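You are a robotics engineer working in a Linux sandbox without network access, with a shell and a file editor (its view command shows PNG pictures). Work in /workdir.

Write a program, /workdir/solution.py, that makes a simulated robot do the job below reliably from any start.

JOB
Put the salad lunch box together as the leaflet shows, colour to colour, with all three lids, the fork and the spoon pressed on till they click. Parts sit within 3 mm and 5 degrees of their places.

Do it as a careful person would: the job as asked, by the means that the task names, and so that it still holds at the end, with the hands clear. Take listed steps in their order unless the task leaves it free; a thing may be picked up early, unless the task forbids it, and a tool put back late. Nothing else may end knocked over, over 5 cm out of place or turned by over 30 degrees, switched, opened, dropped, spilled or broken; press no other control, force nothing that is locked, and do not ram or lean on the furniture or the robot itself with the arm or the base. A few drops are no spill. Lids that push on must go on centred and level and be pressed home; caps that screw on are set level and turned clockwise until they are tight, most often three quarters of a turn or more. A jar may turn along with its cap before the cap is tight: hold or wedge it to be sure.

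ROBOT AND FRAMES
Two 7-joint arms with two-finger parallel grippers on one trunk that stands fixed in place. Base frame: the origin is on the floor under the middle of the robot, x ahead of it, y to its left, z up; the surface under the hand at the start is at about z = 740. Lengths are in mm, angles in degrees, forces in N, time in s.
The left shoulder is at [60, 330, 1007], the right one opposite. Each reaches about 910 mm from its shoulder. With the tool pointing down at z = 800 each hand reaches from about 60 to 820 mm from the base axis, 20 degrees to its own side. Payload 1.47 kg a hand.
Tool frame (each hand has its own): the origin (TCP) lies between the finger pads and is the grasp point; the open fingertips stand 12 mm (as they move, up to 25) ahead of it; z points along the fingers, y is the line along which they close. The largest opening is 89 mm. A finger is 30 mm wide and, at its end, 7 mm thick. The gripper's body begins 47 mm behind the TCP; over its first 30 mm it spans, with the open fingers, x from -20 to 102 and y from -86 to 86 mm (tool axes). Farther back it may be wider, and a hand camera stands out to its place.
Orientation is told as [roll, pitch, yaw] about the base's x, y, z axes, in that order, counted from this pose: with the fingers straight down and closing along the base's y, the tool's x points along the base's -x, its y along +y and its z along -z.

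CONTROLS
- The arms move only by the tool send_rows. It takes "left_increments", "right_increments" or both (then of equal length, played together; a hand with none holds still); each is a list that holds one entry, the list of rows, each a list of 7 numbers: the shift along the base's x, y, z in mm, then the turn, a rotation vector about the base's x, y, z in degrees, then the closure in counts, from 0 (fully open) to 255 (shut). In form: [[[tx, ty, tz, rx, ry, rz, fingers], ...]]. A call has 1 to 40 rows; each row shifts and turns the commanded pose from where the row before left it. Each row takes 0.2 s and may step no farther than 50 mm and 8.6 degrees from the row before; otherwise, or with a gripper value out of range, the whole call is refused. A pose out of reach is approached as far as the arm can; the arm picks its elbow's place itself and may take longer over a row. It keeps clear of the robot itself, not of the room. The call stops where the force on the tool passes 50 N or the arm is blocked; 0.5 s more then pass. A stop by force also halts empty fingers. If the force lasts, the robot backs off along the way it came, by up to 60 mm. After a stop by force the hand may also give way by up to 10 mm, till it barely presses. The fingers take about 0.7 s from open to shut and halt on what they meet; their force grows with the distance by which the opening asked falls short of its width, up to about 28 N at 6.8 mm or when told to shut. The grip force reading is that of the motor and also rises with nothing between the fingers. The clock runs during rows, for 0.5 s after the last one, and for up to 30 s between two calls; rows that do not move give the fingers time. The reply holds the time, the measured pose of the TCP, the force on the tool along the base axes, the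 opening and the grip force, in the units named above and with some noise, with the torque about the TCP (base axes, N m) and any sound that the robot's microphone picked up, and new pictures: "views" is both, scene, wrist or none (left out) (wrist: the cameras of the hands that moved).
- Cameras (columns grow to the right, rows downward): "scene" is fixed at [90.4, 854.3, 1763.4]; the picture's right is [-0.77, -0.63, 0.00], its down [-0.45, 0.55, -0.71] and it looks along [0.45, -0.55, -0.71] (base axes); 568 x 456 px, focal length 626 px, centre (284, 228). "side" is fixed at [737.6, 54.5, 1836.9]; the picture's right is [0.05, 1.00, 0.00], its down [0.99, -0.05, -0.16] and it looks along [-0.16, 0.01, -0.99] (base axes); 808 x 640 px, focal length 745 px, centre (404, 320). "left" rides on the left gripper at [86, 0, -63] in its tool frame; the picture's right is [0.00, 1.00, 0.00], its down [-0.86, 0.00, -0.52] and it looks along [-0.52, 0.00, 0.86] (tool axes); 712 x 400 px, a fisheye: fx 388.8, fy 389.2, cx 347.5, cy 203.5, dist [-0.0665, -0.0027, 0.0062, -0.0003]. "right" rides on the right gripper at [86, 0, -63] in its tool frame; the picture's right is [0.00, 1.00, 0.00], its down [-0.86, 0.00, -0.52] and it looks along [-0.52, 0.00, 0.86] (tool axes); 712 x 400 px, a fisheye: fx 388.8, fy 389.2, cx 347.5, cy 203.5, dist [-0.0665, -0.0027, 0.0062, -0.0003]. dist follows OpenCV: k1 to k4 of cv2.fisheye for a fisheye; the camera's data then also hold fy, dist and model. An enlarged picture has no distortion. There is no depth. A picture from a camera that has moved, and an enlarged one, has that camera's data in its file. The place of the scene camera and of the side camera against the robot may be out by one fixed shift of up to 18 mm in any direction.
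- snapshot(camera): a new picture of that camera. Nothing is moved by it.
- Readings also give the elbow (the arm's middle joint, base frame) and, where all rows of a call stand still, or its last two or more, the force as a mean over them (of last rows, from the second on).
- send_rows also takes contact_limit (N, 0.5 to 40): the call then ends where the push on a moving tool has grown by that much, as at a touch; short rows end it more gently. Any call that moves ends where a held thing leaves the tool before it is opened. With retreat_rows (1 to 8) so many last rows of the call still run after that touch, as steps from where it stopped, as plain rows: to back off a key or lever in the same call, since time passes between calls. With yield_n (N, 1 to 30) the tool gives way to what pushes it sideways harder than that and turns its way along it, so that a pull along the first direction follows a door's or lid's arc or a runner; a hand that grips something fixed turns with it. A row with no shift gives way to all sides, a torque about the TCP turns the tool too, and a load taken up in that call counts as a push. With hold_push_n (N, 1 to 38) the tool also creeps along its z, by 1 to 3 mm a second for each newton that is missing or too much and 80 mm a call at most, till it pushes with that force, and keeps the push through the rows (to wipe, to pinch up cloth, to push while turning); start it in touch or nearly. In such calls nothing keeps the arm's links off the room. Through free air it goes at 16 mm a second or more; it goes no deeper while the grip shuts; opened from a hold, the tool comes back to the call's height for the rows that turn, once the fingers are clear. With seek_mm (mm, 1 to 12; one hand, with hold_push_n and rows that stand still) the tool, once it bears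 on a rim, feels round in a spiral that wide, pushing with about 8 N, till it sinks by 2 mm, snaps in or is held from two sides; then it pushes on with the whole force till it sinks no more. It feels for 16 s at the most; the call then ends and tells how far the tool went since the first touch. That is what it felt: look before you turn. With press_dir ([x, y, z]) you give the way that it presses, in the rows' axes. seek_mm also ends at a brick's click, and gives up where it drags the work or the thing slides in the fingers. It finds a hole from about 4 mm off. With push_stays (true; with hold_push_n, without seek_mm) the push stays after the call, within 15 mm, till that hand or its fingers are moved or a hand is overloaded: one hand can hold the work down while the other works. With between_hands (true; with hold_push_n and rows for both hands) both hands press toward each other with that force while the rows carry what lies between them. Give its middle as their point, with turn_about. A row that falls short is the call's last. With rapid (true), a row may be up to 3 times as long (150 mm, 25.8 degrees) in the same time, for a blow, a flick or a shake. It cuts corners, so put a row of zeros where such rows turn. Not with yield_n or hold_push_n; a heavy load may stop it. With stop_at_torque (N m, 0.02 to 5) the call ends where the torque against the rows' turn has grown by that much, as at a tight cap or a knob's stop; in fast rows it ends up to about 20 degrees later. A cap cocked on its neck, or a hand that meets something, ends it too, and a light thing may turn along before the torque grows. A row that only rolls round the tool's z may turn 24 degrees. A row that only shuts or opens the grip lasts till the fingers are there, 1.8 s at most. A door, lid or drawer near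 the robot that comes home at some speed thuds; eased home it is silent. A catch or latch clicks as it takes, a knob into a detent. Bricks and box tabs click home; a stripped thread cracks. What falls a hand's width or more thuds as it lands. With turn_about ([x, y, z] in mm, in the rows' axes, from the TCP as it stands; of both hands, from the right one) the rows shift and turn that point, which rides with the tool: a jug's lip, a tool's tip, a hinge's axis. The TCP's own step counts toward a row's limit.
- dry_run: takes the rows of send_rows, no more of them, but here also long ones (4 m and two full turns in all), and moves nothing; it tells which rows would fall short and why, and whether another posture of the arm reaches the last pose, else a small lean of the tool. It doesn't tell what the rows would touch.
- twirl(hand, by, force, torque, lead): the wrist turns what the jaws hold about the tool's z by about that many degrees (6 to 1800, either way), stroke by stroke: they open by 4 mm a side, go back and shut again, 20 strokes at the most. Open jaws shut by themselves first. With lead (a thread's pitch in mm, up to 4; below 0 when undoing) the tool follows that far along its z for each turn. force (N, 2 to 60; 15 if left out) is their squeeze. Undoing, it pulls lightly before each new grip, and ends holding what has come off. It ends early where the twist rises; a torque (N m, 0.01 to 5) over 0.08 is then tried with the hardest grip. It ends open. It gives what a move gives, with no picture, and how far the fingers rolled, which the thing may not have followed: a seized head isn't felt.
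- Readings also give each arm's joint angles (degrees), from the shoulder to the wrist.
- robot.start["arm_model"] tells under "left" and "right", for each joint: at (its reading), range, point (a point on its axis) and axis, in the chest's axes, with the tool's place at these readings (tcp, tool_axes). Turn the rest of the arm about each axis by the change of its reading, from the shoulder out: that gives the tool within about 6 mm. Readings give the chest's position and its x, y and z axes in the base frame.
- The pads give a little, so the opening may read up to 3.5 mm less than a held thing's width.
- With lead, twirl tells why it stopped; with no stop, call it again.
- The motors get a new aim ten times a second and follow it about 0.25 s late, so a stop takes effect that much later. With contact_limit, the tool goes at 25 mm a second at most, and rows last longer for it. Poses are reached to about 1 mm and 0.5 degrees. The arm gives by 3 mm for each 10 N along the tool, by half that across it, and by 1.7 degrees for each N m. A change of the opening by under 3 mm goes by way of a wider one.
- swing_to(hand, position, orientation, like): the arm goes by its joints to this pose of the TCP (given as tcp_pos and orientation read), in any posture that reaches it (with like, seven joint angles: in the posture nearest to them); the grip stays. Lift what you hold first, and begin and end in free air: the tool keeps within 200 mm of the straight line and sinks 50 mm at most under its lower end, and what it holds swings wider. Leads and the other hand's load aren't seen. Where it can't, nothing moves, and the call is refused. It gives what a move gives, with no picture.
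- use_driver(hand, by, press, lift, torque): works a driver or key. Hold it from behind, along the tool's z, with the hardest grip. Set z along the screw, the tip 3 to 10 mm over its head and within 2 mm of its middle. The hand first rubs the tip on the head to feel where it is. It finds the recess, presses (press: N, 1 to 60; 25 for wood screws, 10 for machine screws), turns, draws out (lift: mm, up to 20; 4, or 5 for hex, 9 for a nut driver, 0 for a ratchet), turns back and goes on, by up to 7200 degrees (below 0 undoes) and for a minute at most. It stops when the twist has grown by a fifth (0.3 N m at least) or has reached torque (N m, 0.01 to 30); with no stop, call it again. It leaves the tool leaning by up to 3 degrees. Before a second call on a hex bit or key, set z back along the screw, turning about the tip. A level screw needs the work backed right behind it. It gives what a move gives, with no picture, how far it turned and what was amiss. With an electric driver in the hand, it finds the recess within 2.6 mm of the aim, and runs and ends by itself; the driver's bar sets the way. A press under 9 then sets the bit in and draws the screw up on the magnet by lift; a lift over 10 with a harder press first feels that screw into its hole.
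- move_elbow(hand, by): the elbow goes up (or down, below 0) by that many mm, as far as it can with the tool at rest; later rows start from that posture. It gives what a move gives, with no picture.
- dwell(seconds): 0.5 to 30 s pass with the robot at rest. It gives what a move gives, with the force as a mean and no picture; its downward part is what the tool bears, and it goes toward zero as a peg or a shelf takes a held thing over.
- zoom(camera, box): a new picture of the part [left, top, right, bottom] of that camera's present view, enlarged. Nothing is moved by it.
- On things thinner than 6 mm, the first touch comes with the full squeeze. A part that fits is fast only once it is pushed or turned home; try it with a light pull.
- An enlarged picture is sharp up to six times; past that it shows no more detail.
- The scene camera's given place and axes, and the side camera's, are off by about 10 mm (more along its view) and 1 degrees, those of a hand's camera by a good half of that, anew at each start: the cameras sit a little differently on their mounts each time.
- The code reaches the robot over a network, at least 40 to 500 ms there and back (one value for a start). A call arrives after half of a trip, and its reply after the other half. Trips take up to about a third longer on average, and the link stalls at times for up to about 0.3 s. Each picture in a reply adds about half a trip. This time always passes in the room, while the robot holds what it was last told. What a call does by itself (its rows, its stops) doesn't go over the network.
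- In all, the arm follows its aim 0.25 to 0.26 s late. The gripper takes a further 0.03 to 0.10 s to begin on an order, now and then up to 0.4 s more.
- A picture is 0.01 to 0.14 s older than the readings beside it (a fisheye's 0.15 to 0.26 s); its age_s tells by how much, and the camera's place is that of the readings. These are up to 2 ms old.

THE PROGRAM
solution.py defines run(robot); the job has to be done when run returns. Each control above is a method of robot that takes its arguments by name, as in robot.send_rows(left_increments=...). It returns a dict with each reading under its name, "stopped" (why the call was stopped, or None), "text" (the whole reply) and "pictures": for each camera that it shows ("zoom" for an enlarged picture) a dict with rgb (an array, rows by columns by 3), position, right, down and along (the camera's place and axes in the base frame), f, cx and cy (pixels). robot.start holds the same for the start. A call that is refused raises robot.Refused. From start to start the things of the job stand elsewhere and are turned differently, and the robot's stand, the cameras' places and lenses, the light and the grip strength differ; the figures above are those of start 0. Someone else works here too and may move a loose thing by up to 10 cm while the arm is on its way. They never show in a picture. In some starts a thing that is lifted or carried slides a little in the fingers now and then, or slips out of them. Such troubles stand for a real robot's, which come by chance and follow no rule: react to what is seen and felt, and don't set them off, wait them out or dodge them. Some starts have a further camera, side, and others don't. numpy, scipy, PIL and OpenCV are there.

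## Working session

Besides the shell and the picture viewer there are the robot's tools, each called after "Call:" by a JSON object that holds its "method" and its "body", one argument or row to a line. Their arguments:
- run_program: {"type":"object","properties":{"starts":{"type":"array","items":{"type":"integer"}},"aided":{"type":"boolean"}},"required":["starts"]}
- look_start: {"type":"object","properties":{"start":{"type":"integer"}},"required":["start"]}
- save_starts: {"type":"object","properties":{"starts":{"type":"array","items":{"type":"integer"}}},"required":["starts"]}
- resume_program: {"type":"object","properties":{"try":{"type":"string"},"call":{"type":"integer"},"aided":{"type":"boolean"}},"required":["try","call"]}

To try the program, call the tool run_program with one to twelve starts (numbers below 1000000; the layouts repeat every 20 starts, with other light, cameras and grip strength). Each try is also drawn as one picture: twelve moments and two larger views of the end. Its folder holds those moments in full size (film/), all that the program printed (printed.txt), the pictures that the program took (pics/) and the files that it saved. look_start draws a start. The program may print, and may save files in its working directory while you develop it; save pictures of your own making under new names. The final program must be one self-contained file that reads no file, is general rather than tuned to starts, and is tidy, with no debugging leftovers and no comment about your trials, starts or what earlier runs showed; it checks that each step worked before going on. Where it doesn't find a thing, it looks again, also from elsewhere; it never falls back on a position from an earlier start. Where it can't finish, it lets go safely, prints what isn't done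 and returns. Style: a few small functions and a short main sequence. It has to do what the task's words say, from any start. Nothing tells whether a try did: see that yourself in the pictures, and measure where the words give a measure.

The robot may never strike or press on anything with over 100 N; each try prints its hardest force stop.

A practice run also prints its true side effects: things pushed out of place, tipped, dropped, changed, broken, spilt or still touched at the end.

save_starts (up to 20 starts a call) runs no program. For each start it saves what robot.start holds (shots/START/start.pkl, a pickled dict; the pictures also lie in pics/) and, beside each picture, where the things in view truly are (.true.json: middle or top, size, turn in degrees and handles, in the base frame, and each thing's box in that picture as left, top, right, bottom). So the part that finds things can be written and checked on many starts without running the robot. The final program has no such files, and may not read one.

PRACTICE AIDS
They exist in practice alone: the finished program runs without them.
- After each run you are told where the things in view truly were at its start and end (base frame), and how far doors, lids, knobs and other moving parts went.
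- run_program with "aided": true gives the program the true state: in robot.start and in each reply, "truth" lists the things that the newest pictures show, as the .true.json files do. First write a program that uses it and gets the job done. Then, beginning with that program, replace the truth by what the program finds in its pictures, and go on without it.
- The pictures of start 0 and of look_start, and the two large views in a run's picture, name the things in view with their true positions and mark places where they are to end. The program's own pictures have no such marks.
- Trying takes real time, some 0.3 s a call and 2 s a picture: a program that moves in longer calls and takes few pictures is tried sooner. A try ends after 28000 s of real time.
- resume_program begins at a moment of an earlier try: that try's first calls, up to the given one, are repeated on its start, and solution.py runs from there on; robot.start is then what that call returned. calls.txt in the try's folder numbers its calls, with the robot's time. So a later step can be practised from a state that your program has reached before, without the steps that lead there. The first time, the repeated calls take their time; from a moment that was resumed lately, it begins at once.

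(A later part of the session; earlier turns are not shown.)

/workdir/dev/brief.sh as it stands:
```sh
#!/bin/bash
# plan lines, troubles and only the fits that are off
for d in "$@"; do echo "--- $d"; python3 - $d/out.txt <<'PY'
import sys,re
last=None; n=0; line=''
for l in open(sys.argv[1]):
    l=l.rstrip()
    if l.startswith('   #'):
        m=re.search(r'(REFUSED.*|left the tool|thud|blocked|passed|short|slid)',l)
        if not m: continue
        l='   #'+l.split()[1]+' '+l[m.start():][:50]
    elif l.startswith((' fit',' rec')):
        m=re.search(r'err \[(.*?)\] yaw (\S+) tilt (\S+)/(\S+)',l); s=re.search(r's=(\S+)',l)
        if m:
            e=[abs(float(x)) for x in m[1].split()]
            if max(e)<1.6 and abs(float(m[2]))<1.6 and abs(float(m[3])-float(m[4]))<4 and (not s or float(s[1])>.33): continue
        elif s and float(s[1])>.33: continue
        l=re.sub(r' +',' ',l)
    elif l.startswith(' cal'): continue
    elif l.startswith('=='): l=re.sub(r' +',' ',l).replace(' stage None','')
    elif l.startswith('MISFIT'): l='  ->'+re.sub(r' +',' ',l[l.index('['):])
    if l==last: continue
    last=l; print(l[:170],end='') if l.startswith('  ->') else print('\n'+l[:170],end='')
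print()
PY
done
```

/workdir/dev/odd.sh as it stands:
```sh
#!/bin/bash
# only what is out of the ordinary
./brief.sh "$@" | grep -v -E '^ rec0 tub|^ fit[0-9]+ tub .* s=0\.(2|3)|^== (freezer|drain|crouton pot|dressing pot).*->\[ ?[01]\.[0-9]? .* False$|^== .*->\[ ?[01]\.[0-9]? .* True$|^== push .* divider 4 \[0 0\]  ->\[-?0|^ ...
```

Call:
{"method": "run_program", "body": {
  "starts": [180,181,182,183,185,186,187,189,190,191,194,197],
  "aided": true
}}

```text
start 180: the program ran to its end; ended at 1042 s after 638 calls; force stops 0; side effects: none; picture: runs/032_start180/film.png
truly, at the start (base frame, mm): freezer pack middle [752.0, 282.0, 761.0], turned 0.0 degrees; freezer pack middle [735.0, 384.0, 761.0], turned -160.0 degrees; drain grid middle [557.0, 412.0, 765.0], turned 34.0 degrees; long divider middle [729.0, -50.0, 778.0], turned -90.0 degrees; short divider middle [717.0, 477.0, 778.0], turned 0.0 degrees; dressing pot middle [447.0, 238.0, 762.0], turned -23.0 degrees; crouton pot middle [602.0, 228.0, 774.0], turned 104.0 degrees; dressing lid middle [429.0, 72.0, 747.0], turned 62.0 degrees; crouton lid middle [461.0, -18.0, 747.0], turned 59.0 degrees; lunch box lid middle [667.0, -286.0, 767.0], turned 152.0 degrees; lunch fork middle [529.0, 149.0, 764.0], turned -90.0 degrees; lunch spoon middle [529.0, -31.0, 764.0], turned -90.0 degrees; lunch board middle [667.0, 112.0, 759.0], turned -90.0 degrees; lunch tub middle [727.0, 112.0, 785.0], turned -90.0 degrees
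truly, at the end (base frame, mm): freezer pack middle [694.0, 154.0, 765.0], turned -90.0 degrees; freezer pack middle [761.0, 154.0, 765.0], turned 90.0 degrees; drain grid middle [729.0, 156.0, 787.0], turned -90.0 degrees; long divider middle [729.0, 83.0, 782.0], turned -90.0 degrees; short divider middle [728.0, 44.0, 782.0], turned 179.0 degrees; dressing pot middle [688.0, 44.0, 778.0], turned -57.0 degrees; crouton pot middle [768.0, 44.0, 778.0], turned 84.0 degrees; dressing lid middle [688.0, 44.0, 797.0], turned 50.0 degrees; crouton lid middle [768.0, 44.0, 797.0], turned 42.0 degrees; lunch box lid middle [729.0, 112.0, 827.0], turned -90.0 degrees; lunch fork middle [682.0, 105.0, 833.0], turned -90.0 degrees; lunch spoon middle [774.0, 104.0, 833.0], turned -90.0 degrees; red striped towel middle [655.0, 731.0, 759.0], its own corners [[630.0, 819.0, 753.0], [564.0, 699.0, 741.0], [642.0, 623.0, 742.0], [829.0, 771.0, 742.0]], 31% lying open; green napkin middle [400.0, 783.0, 760.0], its own corners [[421.0, 768.0, 740.0], [383.0, 662.0, 741.0], [446.0, 743.0, 751.0], [382.0, 927.0, 741.0]], 18% lying open

start 181: the program ran to its end; ended at 1214 s after 678 calls; force stops 0; side effects: none; picture: runs/032_start181/film.png
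truly, at the start (base frame, mm): freezer pack middle [702.0, 282.0, 761.0], turned 0.0 degrees; freezer pack middle [644.0, 366.0, 761.0], turned 161.0 degrees; drain grid middle [445.0, 333.0, 765.0], turned 103.0 degrees; long divider middle [679.0, -49.0, 778.0], turned -90.0 degrees; short divider middle [667.0, 477.0, 778.0], turned 0.0 degrees; dressing pot middle [546.0, 507.0, 774.0], turned -35.0 degrees; crouton pot middle [393.0, 148.0, 762.0], turned 65.0 degrees; dressing lid middle [384.0, -51.0, 747.0], turned -84.0 degrees; crouton lid middle [542.0, 169.0, 759.0], turned 75.0 degrees; lunch box lid middle [642.0, -208.0, 767.0], turned 0.0 degrees; lunch fork middle [479.0, 149.0, 764.0], turned -90.0 degrees; lunch spoon middle [479.0, -30.0, 764.0], turned -90.0 degrees; lunch board middle [617.0, 112.0, 759.0], turned -90.0 degrees; lunch tub middle [677.0, 112.0, 785.0], turned -90.0 degrees
truly, at the end (base frame, mm): freezer pack middle [643.0, 153.0, 765.0], turned -90.0 degrees; freezer pack middle [710.0, 153.0, 765.0], turned 90.0 degrees; drain grid middle [676.0, 155.0, 787.0], turned -90.0 degrees; long divider middle [677.0, 83.0, 782.0], turned -90.0 degrees; short divider middle [676.0, 45.0, 782.0], turned 180.0 degrees; dressing pot middle [637.0, 43.0, 778.0], turned -100.0 degrees; crouton pot middle [716.0, 43.0, 778.0], turned 175.0 degrees; dressing lid middle [637.0, 43.0, 797.0], turned -84.0 degrees; crouton lid middle [716.0, 43.0, 797.0], turned 49.0 degrees; lunch box lid middle [677.0, 112.0, 827.0], turned -90.0 degrees; lunch fork middle [631.0, 104.0, 833.0], turned -90.0 degrees; lunch spoon middle [723.0, 104.0, 833.0], turned -90.0 degrees; red striped towel middle [605.0, 732.0, 759.0], its own corners [[579.0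, 819.0, 753.0], [514.0, 699.0, 741.0], [592.0, 623.0, 742.0], [778.0, 772.0, 742.0]], 31% lying open; green napkin middle [349.0, 783.0, 760.0], its own corners [[371.0, 768.0, 740.0], [333.0, 663.0, 741.0], [396.0, 743.0, 751.0], [332.0, 927.0, 741.0]], 18% lying open

start 182: the program ran to its end; ended at 1036 s after 610 calls; force stops 0; side effects: none; picture: runs/032_start182/film.png
truly, at the start (base frame, mm): freezer pack middle [702.0, 282.0, 761.0], turned 0.0 degrees; freezer pack middle [702.0, 364.0, 761.0], turned 0.0 degrees; drain grid middle [539.0, 474.0, 765.0], turned -19.0 degrees; long divider middle [679.0, -49.0, 778.0], turned -90.0 degrees; short divider middle [667.0, 477.0, 778.0], turned 0.0 degrees; dressing pot middle [710.0, 432.0, 774.0], turned -167.0 degrees; crouton pot middle [428.0, 159.0, 762.0], turned -81.0 degrees; dressing lid middle [388.0, 43.0, 747.0], turned -38.0 degrees; crouton lid middle [484.0, 293.0, 759.0], turned 159.0 degrees; lunch box lid middle [623.0, -281.0, 767.0], turned 147.0 degrees; lunch fork middle [479.0, 149.0, 764.0], turned -90.0 degrees; lunch spoon middle [479.0, -30.0, 764.0], turned -90.0 degrees; lunch board middle [617.0, 112.0, 759.0], turned -90.0 degrees; lunch tub middle [677.0, 112.0, 785.0], turned -90.0 degrees
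truly, at the end (base frame, mm): freezer pack middle [643.0, 154.0, 765.0], turned -90.0 degrees; freezer pack middle [710.0, 154.0, 765.0], turned -90.0 degrees; drain grid middle [678.0, 154.0, 787.0], turned -90.0 degrees; long divider middle [677.0, 83.0, 782.0], turned -90.0 degrees; short divider middle [677.0, 45.0, 782.0], turned 180.0 degrees; dressing pot middle [637.0, 44.0, 778.0], turned 138.0 degrees; crouton pot middle [717.0, 44.0, 778.0], turned 16.0 degrees; dressing lid middle [637.0, 44.0, 797.0], turned -44.0 degrees; crouton lid middle [717.0, 44.0, 797.0], turned -165.0 degrees; lunch box lid middle [678.0, 112.0, 827.0], turned -90.0 degrees; lunch fork middle [632.0, 104.0, 833.0], turned -90.0 degrees; lunch spoon middle [724.0, 104.0, 833.0], turned -90.0 degrees; red striped towel middle [605.0, 732.0, 759.0], its own corners [[579.0, 819.0, 753.0], [514.0, 699.0, 741.0], [592.0, 623.0, 742.0], [778.0, 772.0, 742.0]], 31% lying open; green napkin middle [349.0, 783.0, 760.0], its own corners [[371.0, 768.0, 740.0], [333.0, 663.0, 741.0], [396.0, 743.0, 751.0], [332.0, 927.0, 741.0]], 18% lying open

start 183: the program ran to its end; ended at 1199 s after 754 calls; force stops 0; side effects: none; picture: runs/032_start183/film.png
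truly, at the start (base frame, mm): freezer pack middle [702.0, 182.0, 761.0], turned 0.0 degrees; freezer pack middle [702.0, 264.0, 761.0], turned 0.0 degrees; drain grid middle [506.0, 327.0, 765.0], turned -175.0 degrees; long divider middle [679.0, -150.0, 778.0], turned -90.0 degrees; short divider middle [667.0, 377.0, 778.0], turned 0.0 degrees; dressing pot middle [409.0, -89.0, 762.0], turned 54.0 degrees; crouton pot middle [412.0, 109.0, 762.0], turned 28.0 degrees; dressing lid middle [549.0, 157.0, 759.0], turned -4.0 degrees; crouton lid middle [542.0, -88.0, 759.0], turned -90.0 degrees; lunch box lid middle [632.0, -347.0, 767.0], turned -32.0 degrees; lunch fork middle [479.0, 49.0, 764.0], turned -90.0 degrees; lunch spoon middle [479.0, -131.0, 764.0], turned -90.0 degrees; lunch board middle [617.0, 12.0, 759.0], turned -90.0 degrees; lunch tub middle [677.0, 12.0, 785.0], turned -90.0 degrees
truly, at the end (base frame, mm): freezer pack middle [644.0, 55.0, 765.0], turned -90.0 degrees; freezer pack middle [712.0, 54.0, 765.0], turned -90.0 degrees; drain grid middle [679.0, 54.0, 787.0], turned 90.0 degrees; long divider middle [678.0, -16.0, 782.0], turned -90.0 degrees; short divider middle [678.0, -55.0, 782.0], turned 0.0 degrees; dressing pot middle [638.0, -55.0, 778.0], turned 68.0 degrees; crouton pot middle [717.0, -55.0, 778.0], turned -76.0 degrees; dressing lid middle [638.0, -55.0, 797.0], turned -52.0 degrees; crouton lid middle [717.0, -55.0, 797.0], turned -71.0 degrees; lunch box lid middle [678.0, 12.0, 827.0], turned -90.0 degrees; lunch fork middle [632.0, 5.0, 833.0], turned -90.0 degrees; lunch spoon middle [724.0, 5.0, 833.0], turned -90.0 degrees; red striped towel middle [605.0, 632.0, 759.0], its own corners [[580.0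, 719.0, 753.0], [514.0, 599.0, 741.0], [592.0, 523.0, 742.0], [778.0, 671.0, 742.0]], 31% lying open; green napkin middle [350.0, 683.0, 760.0], its own corners [[371.0, 668.0, 740.0], [333.0, 562.0, 741.0], [396.0, 643.0, 751.0], [332.0, 827.0, 741.0]], 18% lying open

start 185: the program ran to its end; ended at 1028 s after 628 calls; force stops 0; side effects: none; picture: runs/032_start185/film.png
truly, at the start (base frame, mm): freezer pack middle [702.0, 132.0, 761.0], turned 0.0 degrees; freezer pack middle [736.0, 249.0, 761.0], turned 78.0 degrees; drain grid middle [488.0, 284.0, 765.0], turned -49.0 degrees; long divider middle [679.0, -200.0, 778.0], turned -90.0 degrees; short divider middle [667.0, 327.0, 778.0], turned 0.0 degrees; dressing pot middle [545.0, -134.0, 774.0], turned 112.0 degrees; crouton pot middle [551.0, 72.0, 774.0], turned 7.0 degrees; dressing lid middle [417.0, -155.0, 747.0], turned -178.0 degrees; crouton lid middle [390.0, 51.0, 747.0], turned 109.0 degrees; lunch box lid middle [641.0, -444.0, 767.0], turned 170.0 degrees; lunch fork middle [479.0, -1.0, 764.0], turned -90.0 degrees; lunch spoon middle [479.0, -181.0, 764.0], turned -90.0 degrees; lunch board middle [617.0, -38.0, 759.0], turned -90.0 degrees; lunch tub middle [677.0, -38.0, 785.0], turned -90.0 degrees
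truly, at the end (base frame, mm): freezer pack middle [711.0, 3.0, 765.0], turned -90.0 degrees; freezer pack middle [644.0, 4.0, 765.0], turned 90.0 degrees; drain grid middle [678.0, 5.0, 787.0], turned -90.0 degrees; long divider middle [678.0, -67.0, 782.0], turned -90.0 degrees; short divider middle [678.0, -105.0, 782.0], turned 0.0 degrees; dressing pot middle [638.0, -106.0, 778.0], turned 133.0 degrees; crouton pot middle [718.0, -105.0, 778.0], turned -11.0 degrees; dressing lid middle [638.0, -106.0, 797.0], turned -142.0 degrees; crouton lid middle [718.0, -105.0, 797.0], turned 103.0 degrees; lunch box lid middle [678.0, -38.0, 827.0], turned -90.0 degrees; lunch fork middle [632.0, -46.0, 833.0], turned -90.0 degrees; lunch spoon middle [724.0, -46.0, 833.0], turned -90.0 degrees; red striped towel middle [605.0, 582.0, 759.0], its own corners [[580.0, 669.0, 753.0], [514.0, 549.0, 741.0], [592.0, 473.0, 742.0], [778.0, 621.0, 742.0]], 31% lying open; green napkin middle [350.0, 633.0, 760.0], its own corners [[371.0, 618.0, 740.0], [333.0, 512.0, 741.0], [396.0, 593.0, 751.0], [332.0, 777.0, 741.0]], 18% lying open

start 186: the program ran to its end; ended at 1109 s after 683 calls; force stops 0; side effects: none; picture: runs/032_start186/film.png
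truly, at the start (base frame, mm): freezer pack middle [752.0, 282.0, 761.0], turned 0.0 degrees; freezer pack middle [752.0, 364.0, 761.0], turned 0.0 degrees; drain grid middle [592.0, 479.0, 765.0], turned 69.0 degrees; long divider middle [729.0, -53.0, 778.0], turned -90.0 degrees; short divider middle [717.0, 477.0, 778.0], turned 0.0 degrees; dressing pot middle [484.0, 293.0, 768.0], turned 68.0 degrees; crouton pot middle [444.0, 193.0, 762.0], turned 7.0 degrees; dressing lid middle [592.0, 97.0, 759.0], turned -90.0 degrees; crouton lid middle [592.0, 12.0, 759.0], turned -90.0 degrees; lunch box lid middle [707.0, -223.0, 767.0], turned 68.0 degrees; lunch fork middle [529.0, 149.0, 764.0], turned -90.0 degrees; lunch spoon middle [529.0, -30.0, 764.0], turned -90.0 degrees; lunch board middle [667.0, 112.0, 759.0], turned -90.0 degrees; lunch tub middle [727.0, 112.0, 785.0], turned -90.0 degrees
truly, at the end (base frame, mm): freezer pack middle [763.0, 155.0, 765.0], turned -90.0 degrees; freezer pack middle [695.0, 154.0, 765.0], turned -90.0 degrees; drain grid middle [728.0, 156.0, 787.0], turned -90.0 degrees; long divider middle [730.0, 83.0, 782.0], turned -90.0 degrees; short divider middle [729.0, 45.0, 782.0], turned 180.0 degrees; dressing pot middle [689.0, 44.0, 778.0], turned -70.0 degrees; crouton pot middle [769.0, 44.0, 778.0], turned -99.0 degrees; dressing lid middle [689.0, 44.0, 797.0], turned -115.0 degrees; crouton lid middle [769.0, 44.0, 797.0], turned -104.0 degrees; lunch box lid middle [730.0, 112.0, 827.0], turned -90.0 degrees; lunch fork middle [684.0, 104.0, 833.0], turned -90.0 degrees; lunch spoon middle [776.0, 105.0, 833.0], turned -90.0 degrees; red striped towel middle [655.0, 732.0, 759.0], its own corners [[629.0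, 819.0, 753.0], [564.0, 699.0, 741.0], [642.0, 623.0, 742.0], [828.0, 772.0, 742.0]], 31% lying open; green napkin middle [399.0, 783.0, 760.0], its own corners [[421.0, 768.0, 740.0], [383.0, 663.0, 741.0], [446.0, 743.0, 751.0], [382.0, 927.0, 741.0]], 18% lying open

start 187: the program ran to its end; ended at 1169 s after 664 calls; force stops 0; side effects: none; picture: runs/032_start187/film.png
truly, at the start (base frame, mm): freezer pack middle [722.0, 292.0, 761.0], turned -87.0 degrees; freezer pack middle [643.0, 544.0, 761.0], turned -118.0 degrees; drain grid middle [512.0, 376.0, 765.0], turned -87.0 degrees; long divider middle [729.0, -50.0, 778.0], turned -90.0 degrees; short divider middle [717.0, 477.0, 778.0], turned 0.0 degrees; dressing pot middle [473.0, 253.0, 762.0], turned -105.0 degrees; crouton pot middle [606.0, 87.0, 774.0], turned 10.0 degrees; dressing lid middle [471.0, 136.0, 747.0], turned 67.0 degrees; crouton lid middle [455.0, -11.0, 747.0], turned -7.0 degrees; lunch box lid middle [621.0, -265.0, 767.0], turned -86.0 degrees; lunch fork middle [529.0, 149.0, 764.0], turned -90.0 degrees; lunch spoon middle [529.0, -31.0, 764.0], turned -90.0 degrees; lunch board middle [667.0, 112.0, 759.0], turned -90.0 degrees; lunch tub middle [727.0, 112.0, 785.0], turned -90.0 degrees
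truly, at the end (base frame, mm): freezer pack middle [761.0, 154.0, 765.0], turned -90.0 degrees; freezer pack middle [695.0, 154.0, 765.0], turned 90.0 degrees; drain grid middle [728.0, 152.0, 787.0], turned 90.0 degrees; long divider middle [728.0, 82.0, 782.0], turned -90.0 degrees; short divider middle [728.0, 44.0, 782.0], turned 180.0 degrees; dressing pot middle [688.0, 44.0, 778.0], turned -138.0 degrees; crouton pot middle [768.0, 44.0, 778.0], turned -12.0 degrees; dressing lid middle [688.0, 44.0, 797.0], turned 32.0 degrees; crouton lid middle [768.0, 44.0, 797.0], turned -13.0 degrees; lunch box lid middle [728.0, 111.0, 827.0], turned -90.0 degrees; lunch fork middle [682.0, 104.0, 833.0], turned -90.0 degrees; lunch spoon middle [774.0, 104.0, 833.0], turned -90.0 degrees; red striped towel middle [655.0, 731.0, 759.0], its own corners [[630.0, 819.0, 753.0], [564.0, 699.0, 741.0], [642.0, 623.0, 742.0], [829.0, 771.0, 742.0]], 31% lying open; green napkin middle [400.0, 783.0, 760.0], its own corners [[421.0, 768.0, 740.0], [383.0, 662.0, 741.0], [446.0, 743.0, 751.0], [382.0, 927.0, 741.0]], 18% lying open

start 189: the program ran to its end; ended at 1210 s after 703 calls; force stops 0; side effects: none; picture: runs/032_start189/film.png
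truly, at the start (base frame, mm): freezer pack middle [752.0, 182.0, 761.0], turned 0.0 degrees; freezer pack middle [752.0, 264.0, 761.0], turned 0.0 degrees; drain grid middle [526.0, 324.0, 765.0], turned -10.0 degrees; long divider middle [729.0, -150.0, 778.0], turned -90.0 degrees; short divider middle [717.0, 377.0, 778.0], turned 0.0 degrees; dressing pot middle [660.0, 323.0, 774.0], turned 177.0 degrees; crouton pot middle [724.0, -208.0, 774.0], turned -60.0 degrees; dressing lid middle [478.0, 184.0, 753.0], turned 163.0 degrees; crouton lid middle [435.0, -39.0, 747.0], turned 140.0 degrees; lunch box lid middle [697.0, -390.0, 767.0], turned 12.0 degrees; lunch fork middle [529.0, 49.0, 764.0], turned -90.0 degrees; lunch spoon middle [529.0, -131.0, 764.0], turned -90.0 degrees; lunch board middle [667.0, 12.0, 759.0], turned -90.0 degrees; lunch tub middle [727.0, 12.0, 785.0], turned -90.0 degrees
truly, at the end (base frame, mm): freezer pack middle [695.0, 53.0, 765.0], turned -90.0 degrees; freezer pack middle [761.0, 53.0, 765.0], turned -91.0 degrees; drain grid middle [729.0, 54.0, 787.0], turned -90.0 degrees; long divider middle [728.0, -17.0, 782.0], turned -90.0 degrees; short divider middle [728.0, -56.0, 782.0], turned 179.0 degrees; dressing pot middle [688.0, -56.0, 778.0], turned 149.0 degrees; crouton pot middle [767.0, -56.0, 778.0], turned -36.0 degrees; dressing lid middle [688.0, -56.0, 797.0], turned -105.0 degrees; crouton lid middle [767.0, -56.0, 797.0], turned 97.0 degrees; lunch box lid middle [728.0, 12.0, 827.0], turned -90.0 degrees; lunch fork middle [682.0, 4.0, 833.0], turned -90.0 degrees; lunch spoon middle [774.0, 4.0, 833.0], turned -90.0 degrees; red striped towel middle [655.0, 631.0, 759.0], its own corners [[630.0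, 719.0, 753.0], [564.0, 599.0, 741.0], [642.0, 523.0, 742.0], [828.0, 671.0, 742.0]], 31% lying open; green napkin middle [400.0, 683.0, 760.0], its own corners [[421.0, 668.0, 740.0], [383.0, 562.0, 741.0], [446.0, 643.0, 751.0], [382.0, 827.0, 741.0]], 18% lying open

start 190: the program ran to its end; ended at 1248 s after 639 calls; force stops 0; side effects: none; picture: runs/032_start190/film.png
truly, at the start (base frame, mm): freezer pack middle [702.0, 282.0, 761.0], turned 0.0 degrees; freezer pack middle [725.0, 459.0, 761.0], turned 105.0 degrees; drain grid middle [434.0, 318.0, 763.0], turned 172.0 degrees; long divider middle [679.0, -50.0, 778.0], turned -90.0 degrees; short divider middle [667.0, 477.0, 778.0], turned 0.0 degrees; dressing pot middle [590.0, 531.0, 774.0], turned -152.0 degrees; crouton pot middle [415.0, 198.0, 762.0], turned -176.0 degrees; dressing lid middle [549.0, 308.0, 759.0], turned -4.0 degrees; crouton lid middle [408.0, 0.0, 747.0], turned 120.0 degrees; lunch box lid middle [632.0, -286.0, 767.0], turned -140.0 degrees; lunch fork middle [479.0, 149.0, 764.0], turned -90.0 degrees; lunch spoon middle [479.0, -31.0, 764.0], turned -90.0 degrees; lunch board middle [617.0, 112.0, 759.0], turned -90.0 degrees; lunch tub middle [677.0, 112.0, 785.0], turned -90.0 degrees
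truly, at the end (base frame, mm): freezer pack middle [644.0, 155.0, 765.0], turned -90.0 degrees; freezer pack middle [713.0, 154.0, 765.0], turned 90.0 degrees; drain grid middle [679.0, 155.0, 787.0], turned 90.0 degrees; long divider middle [679.0, 83.0, 782.0], turned -90.0 degrees; short divider middle [678.0, 44.0, 782.0], turned 180.0 degrees; dressing pot middle [638.0, 44.0, 778.0], turned 142.0 degrees; crouton pot middle [718.0, 44.0, 778.0], turned -88.0 degrees; dressing lid middle [638.0, 44.0, 797.0], turned -44.0 degrees; crouton lid middle [718.0, 44.0, 797.0], turned 101.0 degrees; lunch box lid middle [678.0, 111.0, 827.0], turned -90.0 degrees; lunch fork middle [632.0, 104.0, 833.0], turned -90.0 degrees; lunch spoon middle [724.0, 104.0, 833.0], turned -90.0 degrees; red striped towel middle [605.0, 732.0, 759.0], its own corners [[580.0, 819.0, 753.0], [514.0, 699.0, 741.0], [592.0, 623.0, 742.0], [779.0, 771.0, 742.0]], 31% lying open; green napkin middle [350.0, 783.0, 760.0], its own corners [[371.0, 768.0, 740.0], [333.0, 662.0, 741.0], [396.0, 743.0, 751.0], [332.0, 927.0, 741.0]], 18% lying open

start 191: the program ran to its end; ended at 1207 s after 684 calls; force stops 0; side effects: none; picture: runs/032_start191/film.png
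truly, at the start (base frame, mm): freezer pack middle [490.0, 229.0, 759.0], turned -9.0 degrees; freezer pack middle [764.0, 302.0, 761.0], turned -92.0 degrees; drain grid middle [554.0, 343.0, 765.0], turned -94.0 degrees; long divider middle [729.0, -150.0, 778.0], turned -90.0 degrees; short divider middle [717.0, 377.0, 778.0], turned 0.0 degrees; dressing pot middle [634.0, 188.0, 774.0], turned -65.0 degrees; crouton pot middle [596.0, -221.0, 774.0], turned 123.0 degrees; dressing lid middle [460.0, -198.0, 747.0], turned -29.0 degrees; crouton lid middle [439.0, -42.0, 747.0], turned 93.0 degrees; lunch box lid middle [727.0, -393.0, 767.0], turned -80.0 degrees; lunch fork middle [529.0, 49.0, 764.0], turned -90.0 degrees; lunch spoon middle [529.0, -131.0, 764.0], turned -90.0 degrees
truly, at the end (base frame, mm): freezer pack middle [761.0, 53.0, 765.0], turned 90.0 degrees; freezer pack middle [695.0, 52.0, 765.0], turned -90.0 degrees; drain grid middle [729.0, 54.0, 787.0], turned 90.0 degrees; long divider middle [729.0, -19.0, 782.0], turned -90.0 degrees; short divider middle [728.0, -57.0, 782.0], turned 180.0 degrees; dressing pot middle [689.0, -57.0, 778.0], turned -82.0 degrees; crouton pot middle [768.0, -57.0, 778.0], turned 156.0 degrees; dressing lid middle [689.0, -57.0, 797.0], turned -7.0 degrees; crouton lid middle [768.0, -57.0, 797.0], turned 152.0 degrees; lunch box lid middle [729.0, 10.0, 827.0], turned -90.0 degrees; lunch fork middle [683.0, 3.0, 833.0], turned -90.0 degrees; lunch spoon middle [775.0, 3.0, 833.0], turned -90.0 degrees; red striped towel middle [655.0, 631.0, 759.0], its own corners [[630.0, 719.0, 753.0], [564.0, 599.0, 741.0], [642.0, 523.0, 742.0], [828.0, 671.0, 742.0]], 31% lying open; green napkin middle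 [400.0, 683.0, 760.0], its own corners [[421.0, 668.0, 740.0], [383.0, 562.0, 741.0], [446.0, 643.0, 751.0], [382.0, 827.0, 741.0]], 18% lying open

start 194: the program ran to its end; ended at 1041 s after 635 calls; force stops 0; side effects: none; picture: runs/032_start194/film.png
truly, at the start (base frame, mm): freezer pack middle [692.0, 325.0, 761.0], turned 177.0 degrees; freezer pack middle [638.0, 417.0, 761.0], turned -19.0 degrees; drain grid middle [494.0, 512.0, 765.0], turned -170.0 degrees; long divider middle [679.0, 1.0, 778.0], turned -90.0 degrees; short divider middle [667.0, 527.0, 778.0], turned 0.0 degrees; dressing pot middle [548.0, -33.0, 774.0], turned -169.0 degrees; crouton pot middle [400.0, 238.0, 762.0], turned 32.0 degrees; dressing lid middle [545.0, 73.0, 759.0], turned 173.0 degrees; crouton lid middle [544.0, 304.0, 759.0], turned -117.0 degrees; lunch box lid middle [623.0, -224.0, 767.0], turned 109.0 degrees; lunch fork middle [479.0, 199.0, 764.0], turned -90.0 degrees; lunch spoon middle [479.0, 20.0, 764.0], turned -90.0 degrees; lunch board middle [617.0, 162.0, 759.0], turned -90.0 degrees; lunch tub middle [677.0, 162.0, 785.0], turned -90.0 degrees
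truly, at the end (base frame, mm): freezer pack middle [644.0, 204.0, 765.0], turned 91.0 degrees; freezer pack middle [710.0, 203.0, 765.0], turned -90.0 degrees; drain grid middle [678.0, 205.0, 787.0], turned 90.0 degrees; long divider middle [678.0, 133.0, 782.0], turned -90.0 degrees; short divider middle [678.0, 94.0, 782.0], turned 179.0 degrees; dressing pot middle [638.0, 95.0, 778.0], turned -149.0 degrees; crouton pot middle [718.0, 94.0, 778.0], turned -88.0 degrees; dressing lid middle [638.0, 95.0, 797.0], turned 157.0 degrees; crouton lid middle [718.0, 94.0, 797.0], turned -158.0 degrees; lunch box lid middle [678.0, 162.0, 827.0], turned -90.0 degrees; lunch fork middle [632.0, 154.0, 833.0], turned -90.0 degrees; lunch spoon middle [724.0, 154.0, 833.0], turned -90.0 degrees; red striped towel middle [605.0, 782.0, 759.0], its own corners [[579.0, 869.0, 753.0], [514.0, 749.0, 741.0], [592.0, 673.0, 742.0], [778.0, 822.0, 742.0]], 31% lying open; green napkin middle [349.0, 833.0, 760.0], its own corners [[371.0, 818.0, 740.0], [333.0, 713.0, 741.0], [396.0, 793.0, 751.0], [332.0, 977.0, 741.0]], 18% lying open

start 197: the program ran to its end; ended at 951 s after 627 calls; force stops 0; side effects: none; picture: runs/032_start197/film.png
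truly, at the start (base frame, mm): freezer pack middle [702.0, 282.0, 761.0], turned 0.0 degrees; freezer pack middle [608.0, 535.0, 761.0], turned -68.0 degrees; drain grid middle [464.0, 402.0, 765.0], turned 168.0 degrees; long divider middle [679.0, -50.0, 778.0], turned -90.0 degrees; short divider middle [667.0, 477.0, 778.0], turned 0.0 degrees; dressing pot middle [597.0, 367.0, 774.0], turned -170.0 degrees; crouton pot middle [532.0, 191.0, 774.0], turned -14.0 degrees; dressing lid middle [396.0, 154.0, 747.0], turned 59.0 degrees; crouton lid middle [543.0, -40.0, 759.0], turned 1.0 degrees; lunch box lid middle [645.0, -279.0, 767.0], turned 2.0 degrees; lunch fork middle [479.0, 149.0, 764.0], turned -90.0 degrees; lunch spoon middle [479.0, -31.0, 764.0], turned -90.0 degrees; lunch board middle [617.0, 112.0, 759.0], turned -90.0 degrees; lunch tub middle [677.0, 112.0, 785.0], turned -90.0 degrees
truly, at the end (base frame, mm): freezer pack middle [711.0, 153.0, 765.0], turned -90.0 degrees; freezer pack middle [644.0, 152.0, 765.0], turned 90.0 degrees; drain grid middle [678.0, 154.0, 787.0], turned 90.0 degrees; long divider middle [677.0, 82.0, 782.0], turned -90.0 degrees; short divider middle [677.0, 44.0, 782.0], turned -180.0 degrees; dressing pot middle [638.0, 44.0, 778.0], turned 125.0 degrees; crouton pot middle [717.0, 44.0, 778.0], turned -25.0 degrees; dressing lid middle [638.0, 44.0, 797.0], turned 34.0 degrees; crouton lid middle [717.0, 44.0, 797.0], turned -11.0 degrees; lunch box lid middle [358.0, -288.0, 755.0], turned -90.0 degrees; lunch fork middle [479.0, 149.0, 764.0], turned -90.0 degrees; lunch spoon middle [479.0, -31.0, 764.0], turned -90.0 degrees; red striped towel middle [605.0, 732.0, 759.0], its own corners [[580.0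, 819.0, 753.0], [514.0, 699.0, 741.0], [592.0, 623.0, 742.0], [779.0, 771.0, 742.0]], 31% lying open; green napkin middle [350.0, 783.0, 760.0], its own corners [[371.0, 768.0, 740.0], [333.0, 662.0, 741.0], [396.0, 743.0, 751.0], [332.0, 927.0, 741.0]], 18% lying open
```

```bash
cd /workdir/dev; ./odd.sh ../runs/032_start* | cut -c1-160
```

```text
--- ../runs/032_start180
 rec8 long divider [729. -45. 752. 0. 0. 0.] err [0.4 1.8 0.4] yaw 0.0 tilt 0.0/3 0.8s
 rec62 long divider [729. -45. 752. 0. 0. 0.] err [0.2 1.7 0.3] yaw 0.0 tilt 0.0/3 0.3s
== long divider right cost 18 lean 30 put [0. 0. 0. 0.]
 fit63 long divider v[97] s=0.58 d=[ 0. 1.6 -0. 0.7 -0. -0.1] err [0.2 3. 0.2] yaw -0.1 tilt 0.7/3
== short divider left cost 33 lean 20 put [ 12. 0. 0. 180.]
== box lid right cost 36 lean 50 put [0. 0. 0. 0.]
== spoon left cost 32 lean 10 put [1. 8. 0. 0.]  ->[0.2 0.3 0. ] False
== fork left cost 8 lean 0 put [0. 0. 0. 0.]
--- ../runs/032_start181
== crouton pot left cost 14 lean 10 put [ 0. 0. 0. -45.]
   #245 thud | stopped in row 8 (left hand): the held thin
the crouton pot is not in the hand
== long divider right cost 11 lean 20 put [0. 0. 0. 0.]
== short divider left cost 26 lean 0 put [ 15. 0. 0. 180.]
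 fit73 short divider v[111, 112] s=0.53 d=[ 3.1 0.2 0.7 0.1 -0.1 -0.6] err [ 0. -1.9 0.6] yaw -0.8 tilt 0.3/0
== box lid left cost 68 lean 30 put [0. 0. 0. 0.]
 fit77 box lid v[117] s=0.01 d=[ 1.7 -2.6 0. 0. -0. -0.7] err [55.8 29. -0. ] yaw -0.6 tilt 0.1/0
the box lid is no longer where it was
== box lid right cost 32 lean 30 put [0. 0. 0. 0.]
 fit80 box lid v[122] s=0.25 d=[ 0.5 0.4 0. -0. -0.1 0. ] err [ 0.7 0.3 -0.1] yaw 0.1 tilt 0.1/0
 fit81 box lid v[123, 124] s=0.32 d=[-0.5 -0. -4.2 0.1 0.1 0. ] err [ 0.1 -0.4 -0.1] yaw -0.1 tilt 0.5/1
== fork left cost 8 lean 0 put [0. 0. 0. 0.]
--- ../runs/032_start182
== long divider right cost 11 lean 20 put [0. 0. 0. 0.]
 rec67 short divider [665. 477. 751. 0. 0. 90.] err [-1.7 0.2 -0.7] yaw -0.1 tilt 0.0/0 0.3s
== short divider left cost 26 lean 0 put [ 15. 0. 0. 180.]
== box lid right cost 20 lean 30 put [0. 0. 0. 0.]
--- ../runs/032_start183
== dressing lid left cost 11 lean 0 put [ 0. 0. 0. -45.]
 fit57 dressing lid v[88] s=0.01 d=[-1.6 0.8 0. -0. 0. 0.1] err [ -6.8 -74.3 0.1] yaw 0.0 tilt 0.3/0
the dressing lid is no longer where it was
== long divider right cost 7 lean 10 put [0. 0. 0. 0.]
== short divider left cost 31 lean 20 put [ 12. 0. 0. 180.]
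   #488 thud | stopped in row 19 (left hand): the held thi
the short divider is not in the hand
 rec73 short divider [674. 124. 754. 92. -0. 179.] err [-0.2 -0.2 1. ] yaw -84.0 tilt 91.6/90 3.5s
== push short divider 5 [ 0. 40.]  ->[-0.6]
 rec74 short divider [674. 163. 753. 90. -0. 179.] err [-0.2 -0.4 0.6] yaw -84.1 tilt 90.0/90 8.1s
 rec75 short divider [674. 163. 754. 90. -0. 179.] err [-0.5 -0.4 0.8] yaw -84.1 tilt 90.3/90 2.2s
== short divider right cost 26 lean 10 put [12. 0. 0. 0.]
== box lid right cost 16 lean 10 put [0. 0. 0. 0.]
 fit85 box lid v[143, 144] s=0.30 d=[-0.1 -0.1 0.4 -0. -0.2 -0.1] err [-0.4 0.1 1.5] yaw 0.1 tilt 0.5/0
== spoon right cost 25 lean 20 put [0. 4. 0. 0.]
 fit92 spoon v[153, 154] s=0.46 d=[ 1.5 0.2 -0.2 -0. 0.4 0.1] err [ 0.2 -1.7 -0.5] yaw -0.4 tilt 4.1/4
 fit94 spoon v[155, 156, 157] s=0.61 d=[-0.5 0.3 -1.6 0.1 -0.2 0. ] err [-0. -0.4 -1.7] yaw -0.0 tilt 0.2/0  ->[ 0.3 -1.6 0. ] True
 rec96 fork [479. 49. 758. 0. 0. -90.] err [-0.1 -0.1 -1.7] yaw -0.1 tilt 0.0/0 0.2s
== fork left cost 7 lean 0 put [0. 0. 0. 0.]
--- ../runs/032_start185
   #42 REFUSED it found no way there; nothing moved
 rec2 freezer pack [736. 249. 753. -6. -1. 78.] err [-0.6 0.2 0.7] yaw 0.3 tilt 6.2/0 1.2s
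 rec8 long divider [ 678. -195. 753. 0. 0. -0.] err [-0.8 1.7 1.3] yaw -0.1 tilt 0.0/3 2.3s
== push freezer pack 5 [-34.6 -20. ]  ->[-0.0]
 rec63 long divider [ 678. -195. 752. 0. 0. -0.] err [-0.6 1.6 -0.1] yaw -0.1 tilt 0.0/3 0.4s
== long divider right cost 4 lean 0 put [0. 0. 0. 0.]
== short divider left cost 36 lean 30 put [ 12. 0. 0. 180.]
== box lid right cost 6 lean 10 put [0. 0. 0. 0.]
== spoon right cost 21 lean 20 put [0. 0. 0. 0.]
 fit83 spoon v[126, 127] s=0.51 d=[-1.2 -0.2 1.1 0. 0.1 0.2] err [-0.2 0.2 2. ] yaw 0.2 tilt 0.3/0  ->[ 0.3 -0.7 0.4] True
== fork right cost 7 lean 0 put [0. 0. 0. 0.]
--- ../runs/032_start186
== drain grid left cost 11 lean 0 put [ 0. 0. 0. 180.]
   #191 thud
the drain grid is not in the hand
 rec65 long divider [729. -51. 752. 0. 0. 0.] err [ 0.4 -1. 0.3] yaw 0.0 tilt 0.0/4 0.4s
== long divider right cost 17 lean 30 put [0. 0. 0. 0.]
== short divider left cost 34 lean 20 put [ 12. 0. 0. 180.]
== set down box lid right lean 30 [ 409. -238. 740. 0. 0. -90.]
== box lid right cost 51 lean 60 put [0. 0. 0. 0.]
== spoon left cost 32 lean 10 put [1. 8. 0. 0.]
 fit89 box lid v[133, 134] s=0.32 d=[-0.1 0.4 -0. 0. 0. 0. ] err [0.1 0. 0.2] yaw 0.3 tilt 0.0/0  ->[0.4 0.3 0.1] False
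== fork left cost 8 lean 0 put [0. 0. 0. 0.]
--- ../runs/032_start187
 rec2 freezer pack [643. 542. 754. -6. 13. 61.] err [0.2 0.3 2.1] yaw -0.6 tilt 14.5/13 1.0s
 rec9 short divider [720. 477. 751. 0. 0. 90.] err [ 2.5 -0.2 -0.9] yaw 0.2 tilt 0.0/0 0.2s
 rec12 fork [529. 150. 758. 0. 0. -90.] err [ 0.2 0.7 -1.6] yaw -0.1 tilt 0.0/0 4.6s
== drain grid left cost 12 lean 0 put [ 0. 0. 0. 180.]  ->[2. 0. 0.1] False
== long divider right cost 18 lean 30 put [0. 0. 0. 0.]
== short divider left cost 34 lean 20 put [ 12. 0. 0. 180.]
== box lid right cost 38 lean 50 put [0. 0. 0. 0.]
== spoon left cost 32 lean 10 put [1. 8. 0. 0.]  ->[0.4 0.2 0. ] False
--- ../runs/032_start189
 rec9 short divider [719. 375. 751. 0. 0. 90.] err [ 1.7 -1.6 -0.5] yaw -0.4 tilt 0.0/0 0.5s
== long divider right cost 10 lean 20 put [0. 0. 0. 0.]
== short divider left cost 44 lean 40 put [ 12. 0. 0. 180.]
== push short divider 4 [0 0]  ->[-1.1]
== set down box lid right lean 0 [ 408. -387. 740. 0. 0. -90.]
== box lid right cost 27 lean 40 put [0. 0. 0. 0.]
 fit81 box lid v[121] s=0.02 d=[ 0.7 5. 0. 0. 0. -1.4] err [ 33.3 -88.7 -0.3] yaw -2.2 tilt 0.1/0
the box lid is no longer where it was
== box lid right cost 42 lean 50 put [0. 0. 0. 0.]
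== spoon left cost 41 lean 30 put [1. 8. 0. 0.]  ->[0.3 0.9 0. ] False
== fork left cost 11 lean 10 put [0. 0. 0. 0.]
--- ../runs/032_start190
 rec8 long divider [679. -45. 752. 0. 0. -0.] err [-0.2 1.6 0.3] yaw -0.1 tilt 0.0/3 1.2s
   #85 REFUSED it found no way there; nothing moved
== long divider right cost 11 lean 20 put [0. 0. 0. 0.]
== short divider left cost 27 lean 0 put [ 15. 0. 0. 180.]
== box lid right cost 20 lean 30 put [0. 0. 0. 0.]
 rec86 fork [479. 149. 758. 0. 0. -90.] err [-0.2 0.3 -1.6] yaw -0.1 tilt 0.0/0 0.2s
== fork left cost 8 lean 0 put [0. 0. 0. 0.]
--- ../runs/032_start191
 rec12 fork [529. 50. 758. 0. 0. -90.] err [-0.4 0.6 -1.8] yaw 0.1 tilt 0.0/0 0.7s
== push freezer pack 5 [-10.4 -38.6]  ->[0.0]
== long divider right cost 10 lean 20 put [0. 0. 0. 0.]
   #456 REFUSED it found no way there; nothing moved
== short divider left cost 44 lean 40 put [ 12. 0. 0. 180.]
== set down box lid right lean 0 [ 408. -388. 740. 0. 0. -90.]
== box lid right cost 27 lean 40 put [0. 0. 0. 0.]
== spoon left cost 41 lean 30 put [1. 8. 0. 0.]  ->[0.3 0. 0.2] False
== fork left cost 12 lean 10 put [0. 0. 0. 0.]
--- ../runs/032_start194
== push freezer pack 5 [-20. 34.6]  ->[-0.5]
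== long divider left cost 13 lean 10 put [0. 0. 0. 0.]
== short divider left cost 25 lean 0 put [ 15. 0. 0. 180.]
== box lid right cost 28 lean 40 put [0. 0. 0. 0.]
 fit80 tub v[121, 122, 123] s=0.19 d=[ 0.3 0.2 0. 0. -0. -0. ] err [ 0.1 0.2 -0.2] yaw 0.0 tilt 0.0/0  ->[0.3 0.6 0.2] True
== fork left cost 8 lean 0 put [0. 0. 0. 0.]
--- ../runs/032_start197
== freezer pack left cost 21 lean 0 put [ 8. -5. 0. 180.]
   #150 left the tool; the commanded pose is now the measu
the freezer pack is not in the hand
== freezer pack left cost 20 lean 0 put [ 8. -5. 0. 180.]
   #175 left the tool; the commanded pose is now the measu
the freezer pack is not in the hand
== crouton pot left cost 7 lean 10 put [ 0. 0. 0. -45.]
 fit42 crouton pot v[68] s=0.03 d=[ 0.8 1.6 -0. -0. 0. 0. ] err [ 3.3 85.7 0.1] yaw 0.0 tilt 0.2/0
the crouton pot is no longer where it was
== long divider right cost 11 lean 20 put [0. 0. 0. 0.]
== short divider left cost 25 lean 10 put [ 12. 0. 0. 180.]
 fit79 short divider v[121, 122] s=0.63 d=[ 0.2 -0.2 2.3 -0.1 1.2 0.1] err [ 0.1 -0.3 1.7] yaw 0.5 tilt 0.9/0
== set down box lid right lean 40 [ 358. -288. 740. 0. 0. -90.]
   #581 REFUSED it found no way there; nothing moved
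   #583 REFUSED it found no way there; nothing moved
   #584 REFUSED it found no way there; nothing moved
the right arm finds no way
   #586 REFUSED it found no way there; nothing moved
   #588 REFUSED it found no way there; nothing moved
   #589 REFUSED it found no way there; nothing moved
the right arm finds no way
   #591 REFUSED it found no way there; nothing moved
   #593 REFUSED it found no way there; nothing moved
   #594 REFUSED it found no way there; nothing moved
the right arm finds no way
   #596 REFUSED it found no way there; nothing moved
   #598 REFUSED it found no way there; nothing moved
   #599 REFUSED it found no way there; nothing moved
the right arm finds no way
   #601 REFUSED it found no way there; nothing moved
   #603 REFUSED it found no way there; nothing moved
   #604 REFUSED it found no way there; nothing moved
the right arm finds no way
   #606 REFUSED it found no way there; nothing moved
   #608 REFUSED it found no way there; nothing moved
   #609 REFUSED it found no way there; nothing moved
the right arm finds no way
   #611 REFUSED it found no way there; nothing moved
   #613 REFUSED it found no way there; nothing moved
   #614 REFUSED it found no way there; nothing moved
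the right arm finds no way
   #616 REFUSED it found no way there; nothing moved
   #618 REFUSED it found no way there; nothing moved
   #619 REFUSED it found no way there; nothing moved
the right arm finds no way
   #621 REFUSED it found no way there; nothing moved
   #623 REFUSED it found no way there; nothing moved
   #624 REFUSED it found no way there; nothing moved
the right arm finds no way
Stopped: the box lid is not in its place. Not done: box lid, spoon, fork
```

```bash
cd /workdir; awk '/rec[0-9]+ box lid/{n++} n>=2' runs/032_start197/out.txt | sed -E 's/ M \[[^]]*\]//' | cut -c1-260 | head -70
```

```text
 rec81 box lid [ 645. -279.  752.    0.    0.    2.] err [-0.1 -0.3 -0.2] yaw -0.2 tilt 0.0/0 3.9s
   # 562 send r 889.2 [617.0, -197.0, 998.3] [20.6, 14.0, -169.9] F [-0.08, 0.14, -0.09] w 88.6 0.1 q [38, 12, -18, 102, -23, 58, 24]  
   # 563 swin r 891.6 [637.3, -279.5, 940.0] [-0.1, 40.0, -178.4] F [0.8, 0.5, 1.1] w 88.6 0.1 q [-46, 10, 47, 129, -54, 6, 47]  
   # 564 send r 892.6 [637.2, -279.3, 939.9] [-0.2, 39.9, -178.4] F [0.28, 0.14, 0.23] w 88.6 0.0 q [-47, 10, 47, 129, -53, 6, 47]  
 fit82 box lid v[126] s=0.62 d=[-0.4 -0.3 -0.  -0.1 -0.   0. ] err [-0.5 -0.5 -0.3] yaw -0.2 tilt 0.1/0
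   # 566 send r 894.4 [637.3, -279.3, 939.9] [-0.2, 39.9, -178.4] F [0.08, -0.11, 0.01] w 35.5 0.2 q [-46, 10, 47, 129, -53, 6, 47]  
   # 567 send r 895.8 [636.9, -279.7, 902.3] [0.5, 40.1, -178.0] F [0.02, -0.19, -0.82] w 35.5 0.0 q [-34, 15, 33, 126, -76, 4, 68]  
   # 568 send r 900.0 [637.2, -279.7, 824.4] [0.0, 40.1, -177.9] F [-0.04, 0.12, 0.17] w 35.5 0.1 q [-32, 28, 31, 119, -116, 8, 103] {'contact_limit': 5} 
 fit83 box lid v[127] s=0.51 d=[-0.1  0.  -0.   0.  -0.   0.1] err [-0.6 -0.5 -0.3] yaw -0.1 tilt 0.1/0
   # 570 send r 903.5 [638.0, -279.3, 793.3] [0.0, 40.1, -177.8] F [-0.09, 0.17, -0.22] w 35.5 0.0 q [-33, 33, 34, 118, -124, 12, 109] {'contact_limit': 4} 
   # 571 send r 904.9 [637.6, -279.4, 793.2] [0.0, 40.1, -178.3] F [-0.23, -0.25, 0.02] w 13.8 27.8 q [-33, 33, 34, 118, -124, 12, 109]  
   # 572 send r 907.4 [637.0, -278.9, 901.6] [0.1, 40.1, -178.3] F [0.5, -0.4, -1.2] w 13.8 28.0 q [-33, 15, 31, 126, -76, 4, 68]  
== set down box lid right lean 40 [ 358. -288.  740.    0.    0.  -90.]
   # 573 send r 911.5 [358.1, -284.4, 902.5] [0.0, 40.0, 90.5] F [-0.16, 0.01, -1.64] w 13.8 27.8 q [-13, -17, 44, 146, -25, 69, 131]  
   # 574 send r 916.7 [359.5, -280.4, 800.5] [0.0, 40.0, 89.5] F [0.24, 0.23, -1.41] w 13.8 28.3 q [-16, 6, 46, 146, -44, 62, 154] {'contact_limit': 4} 
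   # 575 send r 918.0 [357.4, -281.7, 801.1] [0.0, 40.0, 90.0] F [-0.07, -0.42, -1.61] w 13.8 27.8 q [-16, 6, 47, 147, -43, 62, 154]  
   # 576 send r 919.1 [358.4, -281.4, 801.8] [0.0, 40.0, 90.0] F [-0.19, -0.21, -1.15] w 13.8 28.2 q [-16, 6, 47, 147, -43, 62, 154]  
   # 577 send r 922.3 [358.4, -281.4, 781.3] [0.0, 40.1, 90.0] F [0.4, 0.3, 0.8] w 13.8 28.0 q [-17, 12, 47, 146, -49, 62, 159] {'contact_limit': 3} stopped in row 13 (right hand): LIMIT
   # 578 send r 923.5 [358.4, -281.4, 781.3] [0.1, 40.1, 90.0] F [0.05, 0.09, 0.22] w 24.4 0.0 q [-17, 12, 47, 146, -49, 62, 159]  
   # 579 send r 926.3 [358.4, -280.7, 940.4] [0.0, 40.0, 90.0] F [0.8, -0.3, 0.3] w 24.4 0.0 q [-13, -22, 43, 142, -22, 74, 126]  
   # 580 send r 927.1 [358.4, -280.7, 940.2] [0.1, 40.1, 90.0] F [0.15, -0.19, 0.06] w 24.4 0.2 q [-13, -22, 44, 142, -22, 74, 126]  
   # 581 swing_to REFUSED it found no way there; nothing moved
   # 582 swin r 930.7 [479.8, -389.6, 1090.4] [0.1, 25.1, -179.9] F [0.4, 0.0, -0.2] w 24.4 0.1 q [-10, -30, 0, 133, 5, 52, -12]  
   # 583 swing_to REFUSED it found no way there; nothing moved
   # 584 swing_to REFUSED it found no way there; nothing moved
the right arm finds no way
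   # 585 send r 931.6 [480.2, -390.3, 1090.4] [0.1, 25.1, -179.9] F [0.43, -0.15, -0.17] w 24.4 0.2 q [-10, -30, 0, 133, 5, 52, -12]  
   # 586 swing_to REFUSED it found no way there; nothing moved
   # 587 swin r 932.5 [480.2, -390.3, 1090.4] [0.1, 25.1, -179.9] F [-0.9, 0.8, -0.6] w 24.4 0.1 q [-10, -30, 0, 133, 5, 52, -12]  
   # 588 swing_to REFUSED it found no way there; nothing moved
   # 589 swing_to REFUSED it found no way there; nothing moved
the right arm finds no way
   # 590 send r 933.5 [480.2, -390.3, 1090.4] [0.1, 25.1, -179.9] F [0.01, -0.3, -0.01] w 24.4 0.0 q [-10, -30, 0, 133, 5, 52, -12]  
   # 591 swing_to REFUSED it found no way there; nothing moved
   # 592 swin r 934.4 [480.2, -390.3, 1090.4] [0.1, 25.1, -179.9] F [0.4, -0.8, 0.9] w 24.4 0.0 q [-10, -30, 0, 133, 5, 52, -12]  
   # 593 swing_to REFUSED it found no way there; nothing moved
   # 594 swing_to REFUSED it found no way there; nothing moved
the right arm finds no way
   # 595 send r 935.4 [480.2, -390.3, 1090.4] [0.1, 25.1, -179.9] F [-0.04, 0.29, -0.48] w 24.4 0.0 q [-10, -30, 0, 133, 5, 52, -12]  
   # 596 swing_to REFUSED it found no way there; nothing moved
   # 597 swin r 936.3 [480.2, -390.3, 1090.4] [0.1, 25.1, -179.9] F [0.3, 0.0, -0.8] w 24.4 0.1 q [-10, -30, 0, 133, 5, 52, -12]  
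   # 598 swing_to REFUSED it found no way there; nothing moved
   # 599 swing_to REFUSED it found no way there; nothing moved
the right arm finds no way
   # 600 send r 937.2 [480.2, -390.3, 1090.4] [0.1, 25.1, -179.9] F [-0.26, -0.25, 0.08] w 24.4 0.0 q [-10, -30, 0, 133, 5, 52, -12]  
   # 601 swing_to REFUSED it found no way there; nothing moved
   # 602 swin r 938.1 [480.2, -390.3, 1090.4] [0.1, 25.1, -179.9] F [-1.0, 0.1, 0.0] w 24.4 0.1 q [-10, -30, 0, 133, 5, 52, -12]  
   # 603 swing_to REFUSED it found no way there; nothing moved
   # 604 swing_to REFUSED it found no way there; nothing moved
the right arm finds no way
   # 605 send r 939.1 [480.2, -390.3, 1090.4] [0.1, 25.1, -179.9] F [-0.13, 0.06, 0.16] w 24.4 0.1 q [-10, -30, 0, 133, 5, 52, -12]  
   # 606 swing_to REFUSED it found no way there; nothing moved
   # 607 swin r 940.0 [480.2, -390.3, 1090.4] [0.1, 25.1, -179.9] F [-0.2, 0.2, -0.5] w 24.4 0.1 q [-10, -30, 0, 133, 5, 52, -12]  
   # 608 swing_to REFUSED it found no way there; nothing moved
   # 609 swing_to REFUSED it found no way there; nothing moved
the right arm finds no way
   # 610 send r 940.9 [480.2, -390.3, 1090.4] [0.1, 25.1, -179.9] F [-0.12, 0.1, 0.19] w 24.4 0.0 q [-10, -30, 0, 133, 5, 52, -12]  
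   # 611 swing_to REFUSED it found no way there; nothing moved
   # 612 swin r 941.8 [480.2, -390.3, 1090.4] [0.1, 25.1, -179.9] F [-0.7, 0.1, 0.3] w 24.4 0.1 q [-10, -30, 0, 133, 5, 52, -12]  
   # 613 swing_to REFUSED it found no way there; nothing moved
   # 614 swing_to REFUSED it found no way there; nothing moved
the right arm finds no way
   # 615 send r 942.8 [480.2, -390.3, 1090.4] [0.1, 25.1, -179.9] F [-0.23, 0.15, 0.0] w 24.4 0.0 q [-10, -30, 0, 133, 5, 52, -12]  
   # 616 swing_to REFUSED it found no way there; nothing moved
   # 617 swin r 943.7 [480.2, -390.3, 1090.4] [0.1, 25.1, -179.9] F [0.2, 0.4, -1.2] w 24.4 0.0 q [-10, -30, 0, 133, 5, 52, -12]  
   # 618 swing_to REFUSED it found no way there; nothing moved
   # 619 swing_to REFUSED it found no way there; nothing moved
the right arm finds no way
   # 620 send r 944.7 [480.2, -390.3, 1090.4] [0.1, 25.1, -179.9] F [-0.14, 0.28, 0.36] w 24.4 0.0 q [-10, -30, 0, 133, 5, 52, -12]  
   # 621 swing_to REFUSED it found no way there; nothing moved
```

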